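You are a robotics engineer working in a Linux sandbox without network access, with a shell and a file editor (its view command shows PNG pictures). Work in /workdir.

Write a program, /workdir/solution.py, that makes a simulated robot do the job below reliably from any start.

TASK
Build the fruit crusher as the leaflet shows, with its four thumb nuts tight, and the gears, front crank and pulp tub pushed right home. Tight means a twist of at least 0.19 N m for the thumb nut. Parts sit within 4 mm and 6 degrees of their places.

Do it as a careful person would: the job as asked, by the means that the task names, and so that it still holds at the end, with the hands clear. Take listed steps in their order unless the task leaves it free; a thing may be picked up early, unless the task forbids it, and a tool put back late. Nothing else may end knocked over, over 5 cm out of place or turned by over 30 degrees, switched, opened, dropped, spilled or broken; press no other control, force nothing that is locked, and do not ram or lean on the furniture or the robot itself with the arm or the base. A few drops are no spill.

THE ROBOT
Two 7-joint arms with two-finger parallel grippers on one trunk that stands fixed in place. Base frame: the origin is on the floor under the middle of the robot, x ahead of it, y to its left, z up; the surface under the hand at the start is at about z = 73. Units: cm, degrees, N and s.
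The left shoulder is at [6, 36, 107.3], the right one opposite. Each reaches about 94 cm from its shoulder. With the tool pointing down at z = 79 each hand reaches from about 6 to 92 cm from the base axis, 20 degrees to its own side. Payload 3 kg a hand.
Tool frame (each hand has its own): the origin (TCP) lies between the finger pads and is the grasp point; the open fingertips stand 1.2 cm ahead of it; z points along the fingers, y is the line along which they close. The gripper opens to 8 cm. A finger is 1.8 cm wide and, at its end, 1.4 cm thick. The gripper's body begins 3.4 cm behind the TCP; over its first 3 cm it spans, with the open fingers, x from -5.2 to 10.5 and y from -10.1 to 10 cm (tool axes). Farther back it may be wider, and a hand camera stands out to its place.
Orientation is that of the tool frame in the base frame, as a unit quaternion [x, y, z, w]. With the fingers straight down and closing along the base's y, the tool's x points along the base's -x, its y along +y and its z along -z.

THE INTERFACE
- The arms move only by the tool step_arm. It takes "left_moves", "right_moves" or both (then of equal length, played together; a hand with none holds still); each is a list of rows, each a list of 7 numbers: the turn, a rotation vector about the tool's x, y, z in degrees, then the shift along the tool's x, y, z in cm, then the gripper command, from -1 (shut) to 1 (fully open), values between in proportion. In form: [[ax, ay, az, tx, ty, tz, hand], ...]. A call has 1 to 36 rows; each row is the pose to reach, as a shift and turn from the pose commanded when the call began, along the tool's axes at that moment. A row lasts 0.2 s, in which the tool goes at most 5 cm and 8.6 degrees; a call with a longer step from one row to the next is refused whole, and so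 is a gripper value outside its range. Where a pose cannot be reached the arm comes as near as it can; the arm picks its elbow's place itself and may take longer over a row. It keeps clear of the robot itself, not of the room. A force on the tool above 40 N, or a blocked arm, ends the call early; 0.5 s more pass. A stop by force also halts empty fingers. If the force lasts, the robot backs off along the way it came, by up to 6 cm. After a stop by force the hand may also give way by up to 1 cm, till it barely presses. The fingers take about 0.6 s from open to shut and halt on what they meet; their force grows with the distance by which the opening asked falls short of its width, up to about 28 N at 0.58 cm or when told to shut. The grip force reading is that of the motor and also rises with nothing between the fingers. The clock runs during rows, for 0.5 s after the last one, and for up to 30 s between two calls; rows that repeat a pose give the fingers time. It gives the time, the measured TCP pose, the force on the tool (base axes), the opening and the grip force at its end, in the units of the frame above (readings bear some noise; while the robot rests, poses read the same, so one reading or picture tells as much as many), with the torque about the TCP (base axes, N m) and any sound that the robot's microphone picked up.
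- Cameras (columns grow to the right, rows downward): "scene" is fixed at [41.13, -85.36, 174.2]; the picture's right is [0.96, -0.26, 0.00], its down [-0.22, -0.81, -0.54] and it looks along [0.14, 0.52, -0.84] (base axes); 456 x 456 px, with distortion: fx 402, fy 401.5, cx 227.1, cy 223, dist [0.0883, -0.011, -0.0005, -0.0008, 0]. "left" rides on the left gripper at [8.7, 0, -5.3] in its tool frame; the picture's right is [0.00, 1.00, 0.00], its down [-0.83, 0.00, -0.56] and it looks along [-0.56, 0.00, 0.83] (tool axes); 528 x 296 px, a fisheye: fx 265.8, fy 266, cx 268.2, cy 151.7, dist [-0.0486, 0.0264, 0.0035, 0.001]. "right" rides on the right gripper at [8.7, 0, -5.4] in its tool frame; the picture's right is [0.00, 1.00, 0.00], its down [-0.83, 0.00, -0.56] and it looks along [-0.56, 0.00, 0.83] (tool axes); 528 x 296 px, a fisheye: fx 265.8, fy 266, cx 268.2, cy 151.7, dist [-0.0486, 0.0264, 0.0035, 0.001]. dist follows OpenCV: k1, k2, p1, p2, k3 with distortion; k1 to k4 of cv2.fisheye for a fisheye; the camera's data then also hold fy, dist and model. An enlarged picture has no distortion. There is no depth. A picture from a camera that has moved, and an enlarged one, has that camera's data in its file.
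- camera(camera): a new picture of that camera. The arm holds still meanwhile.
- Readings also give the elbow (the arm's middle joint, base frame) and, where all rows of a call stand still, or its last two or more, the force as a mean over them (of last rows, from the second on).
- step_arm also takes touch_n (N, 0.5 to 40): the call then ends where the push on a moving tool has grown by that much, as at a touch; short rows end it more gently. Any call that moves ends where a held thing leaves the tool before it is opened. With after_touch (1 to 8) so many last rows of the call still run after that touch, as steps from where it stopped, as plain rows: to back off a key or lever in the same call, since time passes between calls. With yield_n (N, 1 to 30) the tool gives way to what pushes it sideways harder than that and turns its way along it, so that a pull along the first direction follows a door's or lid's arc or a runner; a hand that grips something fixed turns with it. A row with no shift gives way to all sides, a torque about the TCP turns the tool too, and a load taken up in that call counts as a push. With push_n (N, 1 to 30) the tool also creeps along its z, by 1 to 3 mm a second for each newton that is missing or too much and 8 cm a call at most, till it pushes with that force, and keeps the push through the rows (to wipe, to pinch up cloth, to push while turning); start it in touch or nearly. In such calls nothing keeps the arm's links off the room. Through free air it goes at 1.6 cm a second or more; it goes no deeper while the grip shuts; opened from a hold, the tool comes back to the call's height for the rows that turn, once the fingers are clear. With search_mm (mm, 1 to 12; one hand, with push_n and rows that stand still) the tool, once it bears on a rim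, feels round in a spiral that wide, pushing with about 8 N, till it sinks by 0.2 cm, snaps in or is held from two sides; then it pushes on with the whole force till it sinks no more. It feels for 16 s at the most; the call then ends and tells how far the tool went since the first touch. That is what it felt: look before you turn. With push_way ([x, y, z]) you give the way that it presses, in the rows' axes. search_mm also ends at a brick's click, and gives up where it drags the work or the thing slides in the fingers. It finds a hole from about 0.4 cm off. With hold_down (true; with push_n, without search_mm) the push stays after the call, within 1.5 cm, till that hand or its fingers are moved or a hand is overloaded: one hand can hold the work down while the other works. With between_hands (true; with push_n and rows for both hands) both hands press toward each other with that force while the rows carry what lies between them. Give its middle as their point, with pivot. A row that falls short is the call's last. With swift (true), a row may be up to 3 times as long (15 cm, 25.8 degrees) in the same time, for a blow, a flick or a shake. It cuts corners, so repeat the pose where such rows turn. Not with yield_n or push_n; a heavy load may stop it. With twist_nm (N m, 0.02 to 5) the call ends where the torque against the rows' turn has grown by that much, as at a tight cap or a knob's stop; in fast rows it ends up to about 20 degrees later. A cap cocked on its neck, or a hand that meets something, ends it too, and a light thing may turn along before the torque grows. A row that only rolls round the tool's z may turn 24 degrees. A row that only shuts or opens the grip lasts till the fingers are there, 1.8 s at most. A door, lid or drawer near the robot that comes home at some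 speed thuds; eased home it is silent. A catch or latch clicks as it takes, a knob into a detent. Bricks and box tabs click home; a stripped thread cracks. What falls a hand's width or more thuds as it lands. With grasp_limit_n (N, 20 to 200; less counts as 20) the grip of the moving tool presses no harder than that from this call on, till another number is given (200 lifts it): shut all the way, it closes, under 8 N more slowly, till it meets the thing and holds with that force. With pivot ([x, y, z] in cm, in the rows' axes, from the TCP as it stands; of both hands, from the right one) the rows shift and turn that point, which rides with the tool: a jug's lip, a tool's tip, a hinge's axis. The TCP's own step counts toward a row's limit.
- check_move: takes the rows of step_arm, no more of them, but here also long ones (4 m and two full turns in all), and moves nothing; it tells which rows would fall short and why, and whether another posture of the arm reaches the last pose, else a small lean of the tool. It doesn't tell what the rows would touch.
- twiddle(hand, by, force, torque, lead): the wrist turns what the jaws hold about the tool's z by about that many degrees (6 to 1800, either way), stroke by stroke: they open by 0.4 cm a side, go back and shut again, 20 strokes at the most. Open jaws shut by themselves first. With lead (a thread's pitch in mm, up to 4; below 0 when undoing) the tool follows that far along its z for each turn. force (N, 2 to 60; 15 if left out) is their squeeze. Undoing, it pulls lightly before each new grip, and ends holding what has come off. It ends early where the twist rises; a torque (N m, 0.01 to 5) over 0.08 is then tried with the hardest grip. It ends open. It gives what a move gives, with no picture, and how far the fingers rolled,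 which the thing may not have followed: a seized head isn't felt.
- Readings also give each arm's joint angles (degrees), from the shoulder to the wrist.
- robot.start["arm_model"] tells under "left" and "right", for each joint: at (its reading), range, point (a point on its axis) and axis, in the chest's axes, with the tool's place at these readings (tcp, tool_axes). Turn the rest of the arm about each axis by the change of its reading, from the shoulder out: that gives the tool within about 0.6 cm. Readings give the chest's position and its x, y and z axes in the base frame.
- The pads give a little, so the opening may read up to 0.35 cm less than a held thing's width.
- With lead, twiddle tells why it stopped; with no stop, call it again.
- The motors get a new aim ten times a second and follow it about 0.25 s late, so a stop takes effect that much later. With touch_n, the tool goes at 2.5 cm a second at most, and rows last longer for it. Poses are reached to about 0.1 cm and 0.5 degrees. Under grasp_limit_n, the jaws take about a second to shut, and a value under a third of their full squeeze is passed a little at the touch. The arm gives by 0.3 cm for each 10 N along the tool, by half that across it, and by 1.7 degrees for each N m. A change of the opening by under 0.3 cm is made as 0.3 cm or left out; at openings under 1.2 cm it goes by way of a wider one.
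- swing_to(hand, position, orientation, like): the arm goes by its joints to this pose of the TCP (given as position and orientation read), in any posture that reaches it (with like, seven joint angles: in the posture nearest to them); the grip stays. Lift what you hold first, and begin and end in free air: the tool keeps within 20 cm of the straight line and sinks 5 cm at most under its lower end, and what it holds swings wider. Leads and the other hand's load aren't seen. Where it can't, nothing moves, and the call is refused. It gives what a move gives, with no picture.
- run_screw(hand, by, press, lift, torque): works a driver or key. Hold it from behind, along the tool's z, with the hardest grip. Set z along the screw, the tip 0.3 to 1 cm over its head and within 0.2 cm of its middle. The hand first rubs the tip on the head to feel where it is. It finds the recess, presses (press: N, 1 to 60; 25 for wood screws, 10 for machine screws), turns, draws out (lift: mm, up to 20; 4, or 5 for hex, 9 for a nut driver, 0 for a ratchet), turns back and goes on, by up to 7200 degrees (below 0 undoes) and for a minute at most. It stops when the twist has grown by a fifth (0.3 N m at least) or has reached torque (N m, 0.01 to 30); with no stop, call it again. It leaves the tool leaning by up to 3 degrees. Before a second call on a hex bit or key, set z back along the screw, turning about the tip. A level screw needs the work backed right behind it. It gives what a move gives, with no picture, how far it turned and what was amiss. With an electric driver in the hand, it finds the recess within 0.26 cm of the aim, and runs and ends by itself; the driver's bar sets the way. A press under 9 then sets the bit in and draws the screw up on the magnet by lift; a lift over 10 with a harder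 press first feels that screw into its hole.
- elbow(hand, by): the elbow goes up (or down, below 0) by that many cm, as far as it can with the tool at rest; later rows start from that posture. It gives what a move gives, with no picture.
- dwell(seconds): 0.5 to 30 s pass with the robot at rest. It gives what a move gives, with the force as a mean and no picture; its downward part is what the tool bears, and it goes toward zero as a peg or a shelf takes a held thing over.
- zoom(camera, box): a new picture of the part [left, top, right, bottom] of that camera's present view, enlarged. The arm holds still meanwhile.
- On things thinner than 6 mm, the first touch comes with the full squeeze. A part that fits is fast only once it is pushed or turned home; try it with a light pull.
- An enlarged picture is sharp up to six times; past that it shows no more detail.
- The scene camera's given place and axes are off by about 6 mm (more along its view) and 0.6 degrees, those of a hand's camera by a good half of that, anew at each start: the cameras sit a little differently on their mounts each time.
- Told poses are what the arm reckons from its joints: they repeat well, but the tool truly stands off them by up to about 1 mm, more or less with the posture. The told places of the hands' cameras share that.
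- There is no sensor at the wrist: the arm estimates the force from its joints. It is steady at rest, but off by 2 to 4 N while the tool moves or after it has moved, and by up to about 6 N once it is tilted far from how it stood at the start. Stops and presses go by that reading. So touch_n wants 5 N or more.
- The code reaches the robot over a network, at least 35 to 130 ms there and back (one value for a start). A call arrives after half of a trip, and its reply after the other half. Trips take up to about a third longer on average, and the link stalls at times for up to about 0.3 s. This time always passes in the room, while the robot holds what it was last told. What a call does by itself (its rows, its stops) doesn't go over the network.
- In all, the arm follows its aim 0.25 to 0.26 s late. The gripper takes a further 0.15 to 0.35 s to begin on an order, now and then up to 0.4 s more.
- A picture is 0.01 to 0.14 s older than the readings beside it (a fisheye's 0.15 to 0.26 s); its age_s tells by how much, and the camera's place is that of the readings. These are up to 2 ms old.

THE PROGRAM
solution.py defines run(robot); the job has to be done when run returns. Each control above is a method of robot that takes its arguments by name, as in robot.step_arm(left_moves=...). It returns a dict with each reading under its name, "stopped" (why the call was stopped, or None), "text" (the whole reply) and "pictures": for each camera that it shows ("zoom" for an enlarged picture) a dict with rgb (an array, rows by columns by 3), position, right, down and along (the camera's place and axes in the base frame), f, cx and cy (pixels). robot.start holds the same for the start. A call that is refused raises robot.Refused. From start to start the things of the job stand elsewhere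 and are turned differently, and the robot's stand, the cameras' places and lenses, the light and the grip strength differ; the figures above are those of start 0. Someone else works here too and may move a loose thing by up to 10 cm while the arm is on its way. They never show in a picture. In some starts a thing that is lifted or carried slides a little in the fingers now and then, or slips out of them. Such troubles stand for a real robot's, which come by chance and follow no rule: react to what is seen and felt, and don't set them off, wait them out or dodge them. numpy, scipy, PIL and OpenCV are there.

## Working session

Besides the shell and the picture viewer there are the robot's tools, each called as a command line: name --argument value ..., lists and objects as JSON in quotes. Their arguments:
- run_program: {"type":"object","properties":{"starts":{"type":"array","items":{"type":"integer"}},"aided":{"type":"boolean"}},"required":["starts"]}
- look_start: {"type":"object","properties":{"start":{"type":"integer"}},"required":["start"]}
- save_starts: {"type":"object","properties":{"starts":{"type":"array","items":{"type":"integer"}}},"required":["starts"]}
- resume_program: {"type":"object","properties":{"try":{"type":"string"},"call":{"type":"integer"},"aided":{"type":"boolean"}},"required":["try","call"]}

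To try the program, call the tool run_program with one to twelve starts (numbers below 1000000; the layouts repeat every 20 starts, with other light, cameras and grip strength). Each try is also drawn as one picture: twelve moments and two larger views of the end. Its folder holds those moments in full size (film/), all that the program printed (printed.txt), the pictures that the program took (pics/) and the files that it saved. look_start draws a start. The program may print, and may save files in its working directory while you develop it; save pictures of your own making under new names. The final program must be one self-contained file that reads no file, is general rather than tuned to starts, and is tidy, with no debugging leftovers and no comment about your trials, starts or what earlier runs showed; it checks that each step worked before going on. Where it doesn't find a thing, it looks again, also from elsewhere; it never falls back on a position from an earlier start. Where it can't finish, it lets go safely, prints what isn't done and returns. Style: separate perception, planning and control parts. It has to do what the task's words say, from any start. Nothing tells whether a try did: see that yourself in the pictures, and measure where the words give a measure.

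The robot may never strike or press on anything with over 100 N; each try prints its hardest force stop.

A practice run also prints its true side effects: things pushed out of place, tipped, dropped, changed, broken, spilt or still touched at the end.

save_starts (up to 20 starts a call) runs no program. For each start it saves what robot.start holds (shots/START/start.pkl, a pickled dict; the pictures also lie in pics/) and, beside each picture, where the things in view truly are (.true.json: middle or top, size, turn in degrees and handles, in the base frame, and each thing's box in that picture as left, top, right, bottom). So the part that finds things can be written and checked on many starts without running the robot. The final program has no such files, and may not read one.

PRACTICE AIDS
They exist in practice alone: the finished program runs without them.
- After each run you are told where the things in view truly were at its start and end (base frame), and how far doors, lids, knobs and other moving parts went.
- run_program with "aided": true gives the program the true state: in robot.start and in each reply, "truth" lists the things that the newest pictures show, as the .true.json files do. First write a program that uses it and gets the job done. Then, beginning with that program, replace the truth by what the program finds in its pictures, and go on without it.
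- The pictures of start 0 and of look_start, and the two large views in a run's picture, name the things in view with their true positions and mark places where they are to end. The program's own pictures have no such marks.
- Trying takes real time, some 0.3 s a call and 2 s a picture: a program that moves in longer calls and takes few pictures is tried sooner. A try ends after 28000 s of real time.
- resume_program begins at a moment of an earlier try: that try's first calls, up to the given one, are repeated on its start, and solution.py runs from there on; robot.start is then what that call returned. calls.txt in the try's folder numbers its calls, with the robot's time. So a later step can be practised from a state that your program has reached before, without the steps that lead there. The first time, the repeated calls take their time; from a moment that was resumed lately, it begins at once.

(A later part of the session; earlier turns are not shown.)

```bash
cd /workdir && cat src/30_view.py src/32_fit.py
```

```text
# ======================================================================================
# Perception
# ======================================================================================

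class View:
    """An undistorted picture from a hand camera, with the tool's pose and opening at the time.

    `told` is the camera's given pose and `pose` the one in use.
    """

    def __init__(self, picture, tool, opening):
        self.rgb = np.asarray(picture["rgb"])
        self.focal = float(picture["f"])
        self.centre = np.array([picture["cx"], picture["cy"]], float)
        self.size = np.array(self.rgb.shape[1::-1])
        self.told = from_axes(picture["position"], [picture[k] for k in ("right", "down", "along")])
        self.pose, self.tool, self.opening = self.told, tool, opening
        self.screens = hand_bodies(tool, opening)[:3]
        tone = np.sqrt(self.rgb.astype(np.float32) + 8) * 16
        self.tone = cv2.GaussianBlur(tone, (0, 0), 0.8)

    def corrected(self, offset):
        """The camera's pose if it sits off its given mount by this twist, in the tool's axes."""
        return nudged(self.told, (np.reshape(offset, (2, 3)) @ self.tool[:3, :3].T).ravel())

    @property
    def eye(self):
        return self.pose[:3, 3]

    def scale_at(self, shape, pose):
        """Pixels to the cm at a body's middle."""
        return self.focal / np.linalg.norm(apply(pose, shape.middle) - self.eye)

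    def project(self, points):
        local = apply(inverse(self.pose), points)
        return local[..., :2] / np.maximum(local[..., 2:], 1e-3) * self.focal + self.centre

    def shows(self, pixels, margin=3):
        return ((pixels >= margin) & (pixels <= self.size - 1 - margin)).all(axis=-1)

    def on_level(self, pixels, z):
        """Where the rays through these pixels meet the level z."""
        flat = (np.asarray(pixels, float) - self.centre) / self.focal
        rays = np.concatenate([flat, np.ones_like(flat[..., :1])], axis=-1) @ self.pose[:3, :3].T
        return self.eye + rays * (z - self.eye[2]) / rays[..., 2:]

    def in_sight(self, points, others, swell):
        """Whether each point is hidden neither by the hand nor by one of the other bodies."""
        free = np.ones(len(points), bool)
        rays = unit(points - self.eye)
        for shape, pose in [*self.screens, *others]:
            aside = np.linalg.norm(np.cross(rays, apply(pose, shape.middle) - self.eye), axis=1)
            near = free & (aside < shape.radius + swell)
            if near.any():
                back = inverse(pose)
                free[near] = ~shape.hides(apply(back, self.eye), apply(back, points[near]), swell)
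        return free

    def edges_of(self, shape, pose, others=()):
        """The shape's visible edge samples: indices, pixels, unit normals and lengths in pixels."""
        index = shape.outline(apply(inverse(pose), self.eye))
        index = index[self.shows(self.project(apply(pose, shape.points[index])))]
        index = index[self.in_sight(apply(pose, shape.points[index]), others, 0.03)]
        pixels = self.project(apply(pose, shape.points[index]))
        along = self.project(apply(pose, shape.points[index] + shape.tangents[index])) - pixels
        return index, pixels, unit(along)[:, ::-1] * [1, -1], np.linalg.norm(along, axis=1)

    def exposure(self, shape, pose, others):
        """The share of a body's outline that is in the picture and not hidden."""
        whole = shape.outline(apply(inverse(pose), self.eye))
        return len(self.edges_of(shape, pose, others)[0]) / max(1, len(whole))

    def steps_across(self, pixels, normals, reach):
        """The colour steps along each normal: their offsets in pixels and their strengths."""
        ticks = np.arange(-reach - 2, reach + 3)
        line = pixels[:, None] + normals[:, None] * ticks[:, None]
        side = (normals[:, ::-1] * [1, -1])[:, None] * 2
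        rails = [cv2.remap(self.tone, (line + k * side).astype(np.float32), None,
                           cv2.INTER_LINEAR, borderMode=cv2.BORDER_REPLICATE) for k in (-1, 0, 1)]
        mean = sum(rails) / 3
        slope = np.linalg.norm(mean[:, 2:] - mean[:, :-2], axis=2) / 2
        skew = np.linalg.norm(rails[2] - rails[0], axis=2)[:, 2:-2] / 4
        before, here, after = slope[:, :-2], slope[:, 1:-1], slope[:, 2:]
        peak = (here >= before) & (here > after) & (here > 1.3) & (skew < 0.45 * here + 0.3)
        nudge = (before - after) / np.minimum(2 * (before - 2 * here + after), -1e-6)
        return ticks[2:-2] + np.clip(nudge, -0.5, 0.5), here * peak

    def nearest_steps(self, pixels, normals, reach):
        """For each normal, the offset of the likeliest step and how far to trust it (0 to 1)."""
        offsets, strengths = self.steps_across(pixels, normals, int(np.ceil(reach)))
        trust = strengths / (strengths + 4)
        best = np.argmax(trust * np.exp(-(offsets / reach) ** 2), axis=1)
        rows = np.arange(len(pixels))
        return offsets[rows, best], trust[rows, best]

    def edge_distances(self):
        """For each of twelve directions, the distance to an edge that runs that way, in 1/4 pixels."""
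        dx, dy = (cv2.Sobel(self.tone, cv2.CV_32F, *order) for order in ((1, 0), (0, 1)))
        xx, yy, xy = ((a * b).sum(axis=2) for a, b in ((dx, dx), (dy, dy), (dx, dy)))
        strength = np.sqrt(xx + yy)
        normal = np.arctan2(cv2.blur(2 * xy, (3, 3)), cv2.blur(xx - yy, (3, 3))) / 2
        floor = max(14.0, 2.2 * float(np.median(strength)))
        edges = cv2.Canny((strength * np.cos(normal)).astype(np.int16),
                          (strength * np.sin(normal)).astype(np.int16),
                          floor, 2 * floor, L2gradient=True) > 0
        maps = []
        for direction in range(0, 180, 15):
            alike = np.abs(wrap(np.degrees(normal) + 90 - direction, 180)) < 18
            distances = cv2.distanceTransform((~(edges & alike)).astype(np.uint8), cv2.DIST_L2, 3)
            maps.append(np.rint(4 * np.minimum(distances, 63.75)).astype(np.uint8))
        return np.array(maps)

    def segments(self):
        """The picture's straight edges, as pairs of pixels."""
        finder = cv2.createLineSegmentDetector()
        found = [finder.detect(np.ascontiguousarray(self.rgb[..., channel]))[0]
                 for channel in (0, 2)]
        ends = np.vstack([np.zeros((0, 1, 4)), *(f for f in found if f is not None)])
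        return ends.reshape(-1, 2, 2)

    def colours(self):
        """Masks of the kit's colours; bare metal and white plastic count as pale."""
        smooth = cv2.GaussianBlur(self.rgb, (0, 0), 1.0)
        red, green, blue = np.log(smooth.astype(np.float32) + 6).transpose(2, 0, 1)
        warmth, tint = red - blue, green - red
        ground = min(0.6, np.percentile(warmth, 70))
        masks = {"green": tint > min(0.05, np.median(tint)) + 0.2}
        masks["table"] = np.abs(warmth - ground) < 0.13
        masks["pale"] = (tint < 0.25) & (warmth < 0.8)
        masks["warm"] = (warmth > ground + 0.2) | ((smooth[..., 0] > 235) & (warmth > 0.1))
        masks["dark"] = masks["pale"] & (green < np.percentile(green, 70) - 0.35)
        return masks

    def patches(self, colour):
        """The middle pixels of the patches of a colour, largest first."""
        _, _, sizes, middles = cv2.connectedComponentsWithStats(self.colours[colour].astype(np.uint8))
        return middles[1:][np.argsort(-sizes[1:, cv2.CC_STAT_AREA])]

    def coloured(self, colour, pixels):
        column, row = np.moveaxis(np.clip(np.rint(pixels), 0, self.size - 1).astype(int), -1, 0)
        return self.colours[colour][row, column] & self.shows(pixels, 0)

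    def rate(self, shape, index, poses, tolerance):
        """For each pose, the share of these edge samples that fall near a like edge."""
        if len(poses) > 500:
            return np.concatenate([self.rate(shape, index, half, tolerance)
                                   for half in np.array_split(poses, 2)])
        local = (inverse(self.pose) @ poses).astype(np.float32)
        spin = local[:, :3, :3].transpose(0, 2, 1)
        points = shape.points[index].astype(np.float32) @ spin + local[:, None, :3, 3]
        tangents = shape.tangents[index].astype(np.float32) @ spin
        flat = points[..., :2] / np.maximum(points[..., 2:], 0.1)
        along = tangents[..., :2] - flat * tangents[..., 2:]
        pixels = flat * self.focal + self.centre
        column, row = np.moveaxis(np.clip(np.rint(pixels), 0, self.size - 1).astype(int), -1, 0)
        direction = np.rint(np.arctan2(along[..., 1], along[..., 0]) * 12 / np.pi).astype(int) % 12
        near = np.maximum(0, 1 - self.edge_distances[direction, row, column] / min(4 * tolerance, 255))
        weights = np.linalg.norm(along, axis=2)
        return (near * weights * self.shows(pixels, 0)).sum(axis=1) / weights.sum(axis=1)


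def thinned(index, most):
    return index[np.linspace(0, len(index) - 1, min(most, len(index))).astype(int)]


def align(sightings, slack, reaches=(6, 4, 3, 2)):
    """The unknowns that lay model edges best on picture edges.

    A sighting is (view, shape, others, place): `place` maps the unknowns to the poses of the
    camera and the shape, and `others` may hide it. `slack` is each unknown's expected size.
    """
    slack = np.asarray(slack, float)
    unknowns = np.zeros(len(slack))
    for reach in reaches:
        matches = []
        for view, shape, others, place in sightings:
            view.pose, pose = place(unknowns * slack)
            index, pixels, normals, lengths = view.edges_of(shape, pose, others)
            if len(index):
                offsets, trust = view.nearest_steps(pixels, normals, reach)
                weights = trust * np.minimum(lengths, 12) / 15
                matches.append((view, place, shape.points[index], normals,
                                pixels + normals * offsets[:, None],
                                weights * min(1, 60 / (weights.sum() + 1e-9))))
        for _ in range(3):
            normal, right = np.eye(len(slack)), -unknowns
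            for view, place, points, normals, targets, weights in matches:
                trials = [place(u * slack) for u in [unknowns, *(unknowns + 1e-3 * np.eye(len(slack)))]]
                local = np.array([apply(inverse(camera) @ pose, points) for camera, pose in trials])
                pixels = local[..., :2] / local[..., 2:] * view.focal + view.centre
                misses = ((pixels - targets) * normals).sum(axis=2)
                noise = np.hypot(0.4, 0.015 * view.focal / local[0, :, 2])
                weight = weights / (1 + (misses[0] / (0.35 * reach)) ** 2) / noise ** 2
                slopes = (misses[1:] - misses[0]) / 1e-3
                normal = normal + (slopes * weight) @ slopes.T
                right = right - (slopes * weight) @ misses[0]
            unknowns = unknowns + np.linalg.solve(normal, right)
    for view, _, _, place in sightings:
        view.pose = place(unknowns * slack)[0]
    return unknowns * slack


def support(views, shape, pose, others=()):
    """The share of the shape's visible edges that the pictures bear out.

    Edges count in three groups by direction, so that one long line doesn't pass for a thing.
    """
    found, total = np.zeros(3), np.full(3, 1e-6)
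    for view in views:
        index, pixels, normals, lengths = view.edges_of(shape, pose, others)
        if len(index):
            close = max(1.2, 0.035 * view.scale_at(shape, pose))
            offsets, trust = view.nearest_steps(pixels, normals, close + 1)
            group = np.abs(shape.tangents[index]).argmax(axis=1)
            borne = (np.abs(offsets) < close) * np.minimum(1, trust / 0.45)
            found += np.bincount(group, lengths * borne, 3)
            total += np.bincount(group, lengths, 3)
    mean = np.exp(np.average(np.log(found / total + 0.03), weights=total ** 0.5)) - 0.03
    return mean * min(1, total.sum() / 40)


def fit(views, shape, pose, slack, others=(), pivot=None, reaches=(6, 4, 3, 2)):
    """Refines a pose that is already right to a few pixels. Returns it with its support.

    `slack` tells how far the pose may shift along, and turn about, the axes of `pivot`.
    """
    pivot = shift(*pose[:3, 3]) if pivot is None else pivot
    rest = inverse(pivot) @ pose

    def place(camera):
        return lambda twist: (camera, pivot @ from_twist(twist) @ rest)

    twist = align([(view, shape, others, place(view.pose)) for view in views], slack, reaches)
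    found = pivot @ from_twist(twist) @ rest
    return found, support(views, shape, found, others)


def search(views, shape, pose, slack, others=(), pivot=None):
    """Finds a pose that may be off by two or three times `slack`. Returns it with its support."""
    slack = np.asarray(slack, float)
    pivot = shift(*pose[:3, 3]) if pivot is None else pivot
    rest = inverse(pivot) @ pose
    results = [fit(views, shape, pose, slack, others, pivot)]
    seen = [(view, thinned(index, 160)) for view in views
            if len(index := view.edges_of(shape, pose, others)[0]) > 10]
    if not seen:
        return results[0]
    random = np.random.default_rng(0)
    spread = max(slack[:3].max(), 0.6 * shape.radius * np.radians(slack[3:].max()))
    leaders = np.zeros((1, 6))
    for scale, count in ((1, 1500), (0.35, 700), (0.12, 500), (0.04, 300)):
        twists = np.resize(leaders, (count, 6)) + random.normal(size=(count, 6)) * slack * scale
        twists[:len(leaders)] = leaders
        moves = np.tile(np.eye(4), (count, 1, 1))
        moves[:, :3, :3] = Rotation.from_rotvec(twists[:, 3:], degrees=True).as_matrix()
        moves[:, :3, 3] = twists[:, :3]
        rating = sum(view.rate(shape, index, pivot @ moves @ rest,
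                               2 + 0.5 * spread * scale * view.scale_at(shape, pose))
                     for view, index in seen)
        leaders = distinct(twists[np.argsort(-rating)[:200]], slack * max(scale / 2, 0.15),
                           count // 50)
    for moved in (pivot @ from_twist(twist) for twist in leaders[:2]):
        results.append(fit(views, shape, moved @ rest, slack, others, moved))
    return max(results, key=lambda result: result[1])


def distinct(rows, spacing, most):
    """The first rows that differ from all earlier ones by more than `spacing` in some column."""
    kept = rows[:1]
    for row in rows[1:]:
        if len(kept) < most and (np.abs(kept - row) > spacing).any(axis=1).all():
            kept = np.vstack([kept, row])
    return kept


def calibrate(frame_views, pad_views, frame):
    """A hand camera's offset from its given mount, and the frame's pose.

    The finger pads, seen at known openings, fix the camera's place; the frame, seen from
    several sides, fixes its direction.
    """
    view = pad_views[-1]
    pair = Shape([apply(inverse(view.tool) @ pose, PAD.corners) for _, pose in view.screens[:2]],
                 step=0.1)
    pads = [(view, pose) for view in pad_views for _, pose in view.screens[:2]]
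    for view in pad_views:
        view.screens = []
    seen = search([view], pair, view.tool, [0.3] * 3 + [0.01] * 3)[0]
    first = np.r_[apply(inverse(seen), view.tool[:3, 3]), 0, 0, 0]
    for view in frame_views:
        view.pose = view.corrected(first)
    frame = search(frame_views, SHAPES["frame"], frame, [0.4, 0.4, 0.3, 0.01, 0.01, 0.5])[0]

    def pad_place(view, pose):
        return lambda x: (view.corrected(first + x[:6]), pose)

    def frame_place(view, own):
        return lambda x: (view.corrected(first + x[:6] + x[own:own + 6]), nudged(frame, x[6:12]))

    sightings = [(view, PAD, (), pad_place(view, pose)) for view, pose in pads]
    sightings += [(view, SHAPES["frame"], (), frame_place(view, 12 + 6 * k))
                  for k, view in enumerate(frame_views)]
    slack = [0.2] * 3 + [0.4] * 3 + [0.5, 0.5, 0.5, 0.02, 0.02, 1]
    found = align(sightings, slack + ([0.05] * 3 + [0.06] * 3) * len(frame_views), (8, 6, 4, 3, 2))
    calibrate.found = found  #D
    return first + found[:6], nudged(frame, found[6:12])


COLOURS = {"frame": "green", "crank": "green", "block": "warm", "gear": "warm", "nut": "dark",
           "gear rack": "warm"}
SURE, CERTAIN = 0.45, 0.58  # The support needed where a thing is expected, and where it isn't.
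ON_TABLE = np.array([0.3, 0.3, 0.05, 0.1, 0.1, 4])
SNUG, SLIPPED = [0.12, 0.1, 0.12, 0.5, 1.5, 0.5], [0.4, 0.1, 0.4, 1, 12, 1]


class Finder:
    """Finds things of one kind that rest on a level surface in a given attitude."""

    def __init__(self, kind, attitude=np.eye(4)):
        self.kind, self.colour = kind, COLOURS.get(kind, "pale")
        self.shape = SHAPES[kind]
        if kind in RACK_LOADS:
            self.shape = Shape(self.shape.solids + [apply(pose, solid) for load, pose in RACK_LOADS[kind]
                                                    for solid in SHAPES[load].solids], step=0.5)
        self.rest = shift(z=-apply(attitude, self.shape.corners)[:, 2].min()) @ attitude
        above = apply(inverse(self.rest), [0, 0, 50])
        self.index = thinned(self.shape.outline(above), 140)
        middles = np.array([solid.mean(axis=0) for solid in self.shape.solids])
        spots = np.vstack([(solid + middle) / 2 for solid, middle in zip(self.shape.solids, middles)])
        self.spots = apply(self.rest, spots[thinned(np.arange(len(spots)), 30)])
        lines = self.shape.lines[~self.shape.hides(above, self.shape.lines.mean(axis=1))]
        lines = apply(self.rest, lines)
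        lines = lines[np.abs(lines[:, 0, 2] - lines[:, 1, 2]) < 0.05]
        lines = lines[np.argsort(-np.linalg.norm(lines[:, 0] - lines[:, 1], axis=1)
                                 - 0.01 * lines[:, 0, 2], kind="stable")]
        self.lines = distinct(lines.reshape(-1, 6), 0.25, 10).reshape(-1, 2, 3)
        self.round = kind == "nut" and abs(attitude[2, 2]) > 0.99

    def _along_segments(self, view, level):
        """Rows of (x, y, yaw) that lay a long edge of the model on a straight edge of the picture."""
        guesses = []
        for line in self.lines:
            ends = view.on_level(view.segments, level + line[0, 2])[..., :2]
            share = np.linalg.norm(ends[:, 1] - ends[:, 0], axis=1) / np.linalg.norm(line[1] - line[0])
            ends = ends[(share > 0.22) & (share < 1.15)] @ [1, 1j]
            own = line[:, :2] @ [1, 1j]
            for pair, end in itertools.product((ends, ends[:, ::-1]), (0, 1)):
                yaw = np.angle((pair[:, 1] - pair[:, 0]) / (own[1] - own[0]))
                origin = pair[:, end] - own[end] * np.exp(1j * yaw)
                guesses.append(np.c_[origin.real, origin.imag, np.degrees(yaw)])
        return np.vstack(guesses)

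    def _on_colour(self, view, level, others, scale):
        """Rows of (x, y, yaw) on patches of the thing's colour that nothing known accounts for."""
        stride = max(2, int(0.14 * self.shape.radius * scale))
        patches = cv2.morphologyEx(view.colours[self.colour].astype(np.uint8), cv2.MORPH_CLOSE,
                                   np.ones((int(1.2 * scale) | 1,) * 2, np.uint8))
        pixels = np.argwhere(patches[::stride, ::stride])[:, ::-1] * stride
        places = view.on_level(pixels, level + self.rest[2, 3])
        places = places[unclaimed(view, places, others)]
        yaws = [0] if self.round else np.arange(0, 360, 12)
        return np.c_[np.repeat(places[:, :2], len(yaws), axis=0), np.tile(yaws, len(places))]

    def _poses(self, guesses, level):
        poses = np.tile(np.eye(4), (len(guesses), 1, 1))
        poses[:, :3, :3] = Rotation.from_euler("z", guesses[:, 2:], degrees=True).as_matrix()
        poses[:, :2, 3], poses[:, 2, 3] = guesses[:, :2], level
        return poses

    def find(self, view, level, others, most):
        """(pose, support) of the best matches in a picture."""
        scale = view.focal / (view.eye[2] - level)
        if self.shape.radius > 4:
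            guesses = self._along_segments(view, level)
        else:
            guesses = self._on_colour(view, level, others, scale)
        guesses = guesses[thinned(np.arange(len(guesses)), 30000)]
        if not len(guesses):
            return []
        poses = self._poses(guesses, level)
        spots = self.spots @ poses[:, :3, :3].transpose(0, 2, 1) + poses[:, None, :3, 3]
        share = view.coloured(self.colour, view.project(spots)).mean(axis=1)
        likely = share > (0.1 if self.kind == "frame" else 0.3)
        likely[likely] = unclaimed(view, spots[likely].mean(axis=1), others)
        guesses, poses = guesses[likely], poses[likely] @ self.rest
        if not len(guesses):
            return []
        rating = view.rate(self.shape, self.index, poses, 2 + 0.3 * scale)
        order = np.argsort(-rating)[:400]
        best = distinct(np.c_[guesses[order, :2], order], [1.2, 1.2, np.inf], most)[:, 2].astype(int)
        return [search([view], self.shape, poses[k], ON_TABLE, others) for k in best if rating[k] > 0.3]


def unclaimed(view, points, others):
    """Whether each point is in plain sight, with no known thing round it or right behind it."""
    return view.in_sight(points + unit(points - view.eye), others, 0.2)
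```

```bash
cd /workdir && cat src/34_scene.py src/40_kin.py
```

```text
def on_table(view, shape, pose, level, others):
    """Whether the table's colour shows round a body."""
    corners = apply(pose, shape.corners) * [1, 1, 0]
    outward = ring(0.8, level, 24)
    points = corners[np.argmax(outward @ corners.T, axis=1)] + outward
    points = points[view.shows(view.project(points)) & view.in_sight(points, [(shape, pose), *others], 0.1)]
    return view.coloured("table", view.project(points)).sum() > 0.3 * len(points)


def overlap(first, second):
    """Whether two bodies share a good part of the smaller one's ground."""
    small, large = sorted((ConvexHull(apply(pose, shape.corners)[:, :2])
                           for shape, pose in (first, second)), key=lambda hull: hull.volume)
    rim = small.points[small.vertices]
    return (outside_by(large, (rim + rim.mean(axis=0)) / 2) < 0).mean() > 0.25


class Thing:
    def __init__(self, kind, pose):
        self.kind, self.shape, self.pose = kind, SHAPES[kind], pose
        self.fitted = kind == "frame"
        self.bore_known = False

    @property
    def middle(self):
        return apply(self.pose, self.shape.middle)


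class Scene:
    """What the robot believes to stand where."""

    def __init__(self):
        self.level = TABLE_Z
        self.things = []
        self.footprints = np.zeros((0, 2))

    @property
    def frame(self):
        return self.things[0].pose

    @property
    def ground(self):
        """The part of the table that is known to be there, since things have stood round it."""
        return ConvexHull(self.footprints)

    def add(self, kind, pose):
        self.things.append(Thing(kind, pose))
        self.footprints = np.vstack([self.footprints, apply(pose, SHAPES[kind].corners)[:, :2]])
        for load, place in RACK_LOADS.get(kind, ()):
            self.add(load, pose @ place)

    def move_frame(self, pose):
        """Takes a fresh measure of the frame; all that is fitted goes with it."""
        change = pose @ inverse(self.frame)
        for thing in self.things:
            if thing.fitted:
                thing.pose = from_twist(to_twist(change @ thing.pose))

    def loose(self, *kinds):
        return [thing for thing in self.things if thing.kind in kinds and not thing.fitted]

    def fitted_at(self, kind, place):
        """The fitted part of a kind that lies nearest a place on the frame, if any is near."""
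        for thing in self.things:
            near = gap(thing.pose, self.frame @ place)[0] < 3.5 or COUNTS.get(kind) == 1
            if thing.kind == kind and thing.fitted and near:
                return thing
        return None

    def bodies(self, *without):
        return [(thing.shape, thing.pose) for thing in self.things if thing not in without]

    def sightings(self, views, finder, most):
        """(pose, support) of things that the views bear out and nothing known accounts for."""
        known, shape = self.bodies(), finder.shape

        def best_apart(results, least, count):
            kept = []
            for pose, rating in sorted(results, key=lambda result: -result[1]):
                rivals = known + [(shape, other) for other, _ in kept]
                if rating > least and not any(overlap((shape, pose), rival) for rival in rivals):
                    kept.append((pose, rating))
            return kept[:count]

        def in_all_views(pose):
            lengths = np.array([view.edges_of(shape, pose, known)[3].sum() for view in views])
            fits = [(fit([view], shape, pose, ON_TABLE / 2, known, reaches=(4, 2)), length ** 2)
                    for view, length in zip(views, lengths) if length >= 0.4 * lengths.max()]
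            mean = np.average([[*twist_between(pose, found), rating] for (found, rating), _ in fits],
                              axis=0, weights=[weight for _, weight in fits])
            whole = max(view.shows(view.project(apply(pose, shape.corners))).mean() for view in views)
            return nudged(pose, mean[:6]), mean[6] * (whole if shape.radius < 20 else 1)

        glimpses = [result for view in views
                    for result in finder.find(view, self.level, known, most + 2)
                    if on_table(view, shape, result[0], self.level, known)]
        checked = [in_all_views(nudged(pose, [0, 0, 0, 0, 0, yaw]))
                   for pose, _ in best_apart(glimpses, 0.35, most + 4) for yaw in (0, 180)]
        note('sightings', finder.kind, [(p[:2, 3].round(1).tolist(), round(float(r), 2)) for p, r in checked])  #D
        return best_apart(checked, 0.4, most)

    def missing(self):
        """How many things of each kind are yet to be found."""
        return collections.Counter(COUNTS) - collections.Counter(thing.kind for thing in self.things)

    def take_stock(self, views):
        """Adds the missing things that the views show standing upright on the table."""
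        for kind in COUNTS:
            if wanted := self.missing()[kind]:
                for pose, _ in self.sightings(views, Finder(kind), wanted):
                    self.add(kind, pose)

    def has_room(self, kind, pose):
        """Whether a thing could be there, sunk neither in the table nor in a known thing."""
        points, middle = apply(pose, SHAPES[kind].points), apply(pose, SHAPES[kind].middle)
        depths = [shape.distance(apply(inverse(at), points)).min() for shape, at in self.bodies()]
        return min(points[:, 2].min() - self.level + 0.3, *depths) > -0.5 and all(
            (np.abs(thing.middle - middle) > [1.1, 1.1, 3]).any() for thing in self.things if thing.kind == kind)

    def likenesses(self, view, kind):
        """(pose, support) at which a view from above may show a missing thing, the best first.

        It may lie any way up, on the table, on something low or back in its rack.
        """
        known, shape = self.bodies(), SHAPES[kind]
        heights = (0, BOARD_TOP, 2 * BOARD_TOP) if shape.radius < 4 else (0, BOARD_TOP)
        found = [result for attitude in RESTS[kind] for finder in [Finder(kind, attitude)]
                 for height in heights for result in finder.find(view, self.level + height, known, 3)]
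        slots = [rack.pose @ place for rack in self.things
                 for load, place in RACK_LOADS.get(rack.kind, ()) if load == kind]
        found += [search([view], shape, slot, [0.1, 0.5, 0.1, 1, 12, 1], known, slot) for slot in slots]
        found = [(pose, rating) for pose, rating in found
                 if rating > 0.25 and view.exposure(shape, pose, known) > 0.3 and (
                     outside_by(self.ground, pose[:3, 3]) < 0 or on_table(view, shape, pose, self.level, known))]
        note('likenesses', kind, [(p[:3, 3].round(1).tolist(), round(float(r), 2)) for p, r in sorted(found, key=lambda r: -r[1])[:4]])  #D
        return sorted(found, key=lambda result: -result[1])

    def make_out(self, views, kind):
        """Adds a missing thing if close views, the first of them from above, agree on it."""
        known, shape = self.bodies(), SHAPES[kind]
        swivel = min(6, 20 / shape.radius)
        results = []
        for pose, _ in self.likenesses(views[0], kind)[:8]:
            pivot = shift(*apply(pose, shape.middle))
            for yaw in range(0, 360, 90 if kind == "block" else 180):
                turned = pivot @ turn(Z, yaw) @ inverse(pivot) @ pose
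                results.append(search(views, shape, turned, [0.25, 0.25, 0.5, *[swivel] * 3], known, pivot))
        note('make out', kind, [(p[:3, 3].round(1).tolist(), p[2, :3].round(2).tolist(), round(float(r), 2), bool(self.has_room(kind, p))) for p, r in sorted(results, key=lambda r: -r[1])[:4]])  #D
        for pose, rating in sorted(results, key=lambda result: -result[1]):
            if (rating > CERTAIN and self.has_room(kind, pose)
                    and max(view.exposure(shape, pose, known) for view in views) > 0.4):
                [show(view, [(shape, pose)], known, 'made out') for view in views]  #D
                self.add(kind, pose)
                return


# ======================================================================================
# Planning
# ======================================================================================

FOREARM_RADIUS, SHOULDER_BERTH = 5.5, 13


class Kinematics:
    """One arm's joints, for telling beforehand which poses it reaches with room to spare."""

    def __init__(self, model, chest):
        self.at = np.array(model["at"], float)
        self.low, self.high = np.array(model["range"], float).T
        self.points = apply(chest, model["point"])
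        self.axes = unit(np.array(model["axis"]) @ chest[:3, :3].T)
        tool = shift(*model["tcp"])
        tool[:3, :3] = Rotation.from_matrix(np.array(model["tool_axes"]).T).as_matrix()
        self.tool = chest @ tool
        self.shoulder = self.points[0]

    def forward(self, joints):
        """Tool poses, and each joint's point and axis, for rows of joint angles."""
        chain = np.tile(np.eye(4), (len(joints), 1, 1))
        points, axes = [], []
        for point, axis, angles in zip(self.points, self.axes, np.radians(joints - self.at).T):
            points.append(chain[:, :3, :3] @ point + chain[:, :3, 3])
            axes.append(chain[:, :3, :3] @ axis)
            link = np.tile(np.eye(4), (len(joints), 1, 1))
            link[:, :3, :3] = Rotation.from_rotvec(np.outer(angles, axis)).as_matrix()
            link[:, :3, 3] = point - link[:, :3, :3] @ point
            chain = chain @ link
        return chain @ self.tool, np.stack(points, 1), np.stack(axes, 1)

    def forearm(self, joints):
        """For rows of joint angles, the middles of balls of FOREARM_RADIUS that cover the forearm."""
        _, points, axes = self.forward(joints)
        back = unit(points[:, 3] - points[:, 5])
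        return np.stack([points[:, 5] + along * back + aside * axes[:, 5]
                         for along in (0, 7, 14, 21) for aside in (-5, 0, 5)], axis=1)

    def shoulder_room(self, joints):
        """For rows of joint angles, the room left to the other arm, from its shoulder up."""
        def distance(points):
            offsets = np.minimum(points - self.shoulder * [1, -1, 1], [np.inf, np.inf, 0])
            return np.linalg.norm(offsets, axis=2).min(axis=1)

        corners = np.vstack([PALM.corners, WRIST.corners])
        hand = distance(np.array([apply(pose, corners) for pose in self.forward(joints)[0]]))
        return np.minimum(hand, distance(self.forearm(joints)) - FOREARM_RADIUS) - SHOULDER_BERTH

    def bearing(self, point):
        return heading(np.asarray(point)[:2] - self.shoulder[:2])

    def _descend(self, joints, targets, ease, low, high):
        """Moves the joints toward the targets within limits. Tells which have arrived."""
        for _ in range(22):
            poses, points, axes = self.forward(joints)
            spin = Rotation.from_matrix(targets[:, :3, :3] @ poses[:, :3, :3].transpose(0, 2, 1))
            error = np.c_[(targets[:, :3, 3] - poses[:, :3, 3]) / 30, spin.as_rotvec()][..., None]
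            levers = np.cross(axes, poses[:, None, :3, 3] - points) / 30
            jacobian = np.concatenate([levers, axes], axis=2)
            free = ease * np.where((joints > low) & (joints < high), 1, 0.05)
            jacobian = jacobian * free[..., None]
            damping = 0.001 + 0.02 * np.abs(error).max(axis=1, keepdims=True)
            normal = jacobian.transpose(0, 2, 1) @ jacobian + damping * np.eye(6)
            step = np.degrees(jacobian @ np.linalg.solve(normal, error))[..., 0] * free
            step *= np.minimum(1, 20 / (np.abs(step).max(axis=1, keepdims=True) + 1e-9))
            joints = np.clip(joints + step, low, high)
        return joints, np.abs(error).max(axis=(1, 2)) < 0.006

    def _room(self, joints):
        room = np.minimum(joints - self.low, self.high - joints)
        room[:, 2] = 40 - np.abs(joints[:, 2]) / 2
        room[:, 3] = np.minimum(3 * room[:, 3], joints[:, 3] - 33)
        room[:, 4] -= 50
        room[:, 6] -= 15
        return room.min(axis=1)

    def solve(self, targets):
        """Joint angles for each pose, and their room in degrees (below 0: not reached).

        The elbow stays up, unless swinging it aside spares the wrist its limits.
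        """
        targets = np.array(targets)
        joints = np.tile([0, 10, 0, 115, 0, 60, 0.0], (len(targets), 1))
        wrists = targets[:, :3, 3] - 20 * targets[:, :3, 2]
        joints[:, 0] = self.axes[0, 2] * heading((wrists - self.shoulder).T)
        poses, _, axes = self.forward(joints)
        rest = Rotation.from_matrix(targets[:, :3, :3] @ poses[:, :3, :3].transpose(0, 2, 1))
        joints[:, 6] = np.einsum("ij,ij->i", rest.as_rotvec(degrees=True), axes[:, 6])
        spin_freely = np.eye(7)[6] * 360
        joints, arrived = self._descend(joints, targets, np.array([1, 1, 0.1, 1, 1, 1, 1]),
                                        self.low - spin_freely, self.high + spin_freely)
        middle = (self.low[6] + self.high[6]) / 2
        joints[:, 6] = middle + wrap(joints[:, 6] - middle)
        room = np.where(arrived, self._room(joints), -99)
        cramped = np.flatnonzero(arrived & (room < 6) & (joints[:, 3] > 90))
        if len(cramped):
            margin = np.array([10, 10, 0, 3, 70, 10, 25])
            swung, arrived = self._descend(joints[cramped], targets[cramped], np.ones(7),
                                           self.low + margin, self.high - margin)
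            better = arrived & (self._room(swung) > 6)
            joints[cramped[better]], room[cramped[better]] = swung[better], 6
        return joints, room


def bounds(shape, pose):
    corners = apply(pose, shape.corners)
    return corners.min(axis=0), corners.max(axis=0)


class Obstacles:
    """The table and what stands on it, as (shape, pose) pairs."""

    def __init__(self, level, bodies):
        self.level = level
        self.bodies = [(shape, pose, *bounds(shape, pose), apply(pose, shape.points))
                       for shape, pose in bodies]

    def forearm_room(self, forearms):
        """For each row of balls that cover a forearm, its distance from the obstacles."""
        balls = forearms.reshape(-1, 3)
        least = np.full(len(balls), FOREARM_RADIUS + 10)
        for shape, pose, low, high, _ in self.bodies:
            to_bounds = np.linalg.norm(balls - np.clip(balls, low, high), axis=1)
            near = to_bounds < least
            if near.any():
                to_shape = np.maximum(shape.distance(apply(inverse(pose), balls[near])), to_bounds[near])
                least[near] = np.minimum(least[near], to_shape)
        return least.reshape(len(forearms), -1).min(axis=1) - FOREARM_RADIUS

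    def clearance(self, movers, enough=3.0, table=True):
        """The least distance of the moving bodies from the obstacles, up to `enough`."""
        least = enough
        for shape, pose in movers:
            low, high = bounds(shape, pose)
            if table:
                least = min(least, low[2] - self.level)
            own = apply(pose, shape.points)
            for other, place, other_low, other_high, points in self.bodies:
                margin = max(least, 0)
                start = np.maximum(low, other_low) - margin
                end = np.minimum(high, other_high) + margin
                if (start > end).any():
                    continue
                for solid, at, probes in ((other, place, own), (shape, pose, points)):
                    probes = probes[((probes > start) & (probes < end)).all(axis=1)]
                    if len(probes):
                        least = min(least, solid.distance(apply(inverse(at), probes)).min())
        return least


def crossing(kinematics, joints, start, goal, movers, obstacles, low, margin=2.5):
    """Poses that lead up and, as the joints go, across to a goal, no higher than obstacles demand.

    `movers` gives the hand's bodies, with its load, at a tool pose.
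    A `low` crossing rises only shortly before each obstacle.
    """
    final = kinematics.solve([goal])[0][0]
    count = 2 + int(max(gap(start, goal)[0] / 2.5, np.abs(final - joints)[3:].max() / 10))
    fractions = np.linspace(0, 1, count)
    swing = kinematics.forward(np.linspace(joints, final, count))[0]
    first, last = twist_between(swing[0], start), twist_between(swing[-1], goal)
    across = [nudged(pose, first + part * (last - first)) for pose, part in zip(swing, fractions)]
    for pose, z in zip(across, np.linspace(start[2, 3], goal[2, 3], count)):
        pose[2, 3] = z

    def raised(pose, height):
        return shift(z=max(0, height - pose[2, 3])) @ pose

    heights, height = [], min(start[2, 3], goal[2, 3])
    for pose in across:
        while obstacles.clearance(movers(raised(pose, height)), margin) < margin:
            height = max(height, pose[2, 3]) + 1
        heights.append(height)
    return list(map(raised, across, heights[2:] * low + [height] * count))


def route(arm, goal, movers, obstacles, low):
    """Poses that lead to a goal, with a detour where the arm would graze the other one."""
    def room(poses):
        return kinematics.shoulder_room(kinematics.solve(poses)[0])

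    kinematics, ends = arm.kinematics, [arm.tool, goal]
    direct = crossing(kinematics, arm.joints, *ends, movers, obstacles, low) + [goal]
    least = min(0, *room(ends) - 0.3)
    if room(direct).min() > least:
        return direct
    for ahead, aside in ((5, 0), (0, 7), (7, 7), (12, 0), (0, 15), (12, 15)):
        away = shift(ahead, aside * np.sign(kinematics.shoulder[1]))
        stops = [away @ end for end, space in zip(ends, room(ends)) if space < 20] + [goal]
        joints, spare = kinematics.solve(stops)
        path = []
        for posture, start, end in zip([arm.joints, *joints], [arm.tool, *stops], stops):
            margin = np.clip(max(gap(start, end)) / 12, 0.6, 2.5)
            path += crossing(kinematics, posture, start, end, movers, obstacles, low, margin)
        if spare.min() > 0 and room(path).min() > least:
            note('detour', ahead, aside)  #D
            return path + [goal]
    note('detour', 'none', room(direct).min())  #D
    return direct
```

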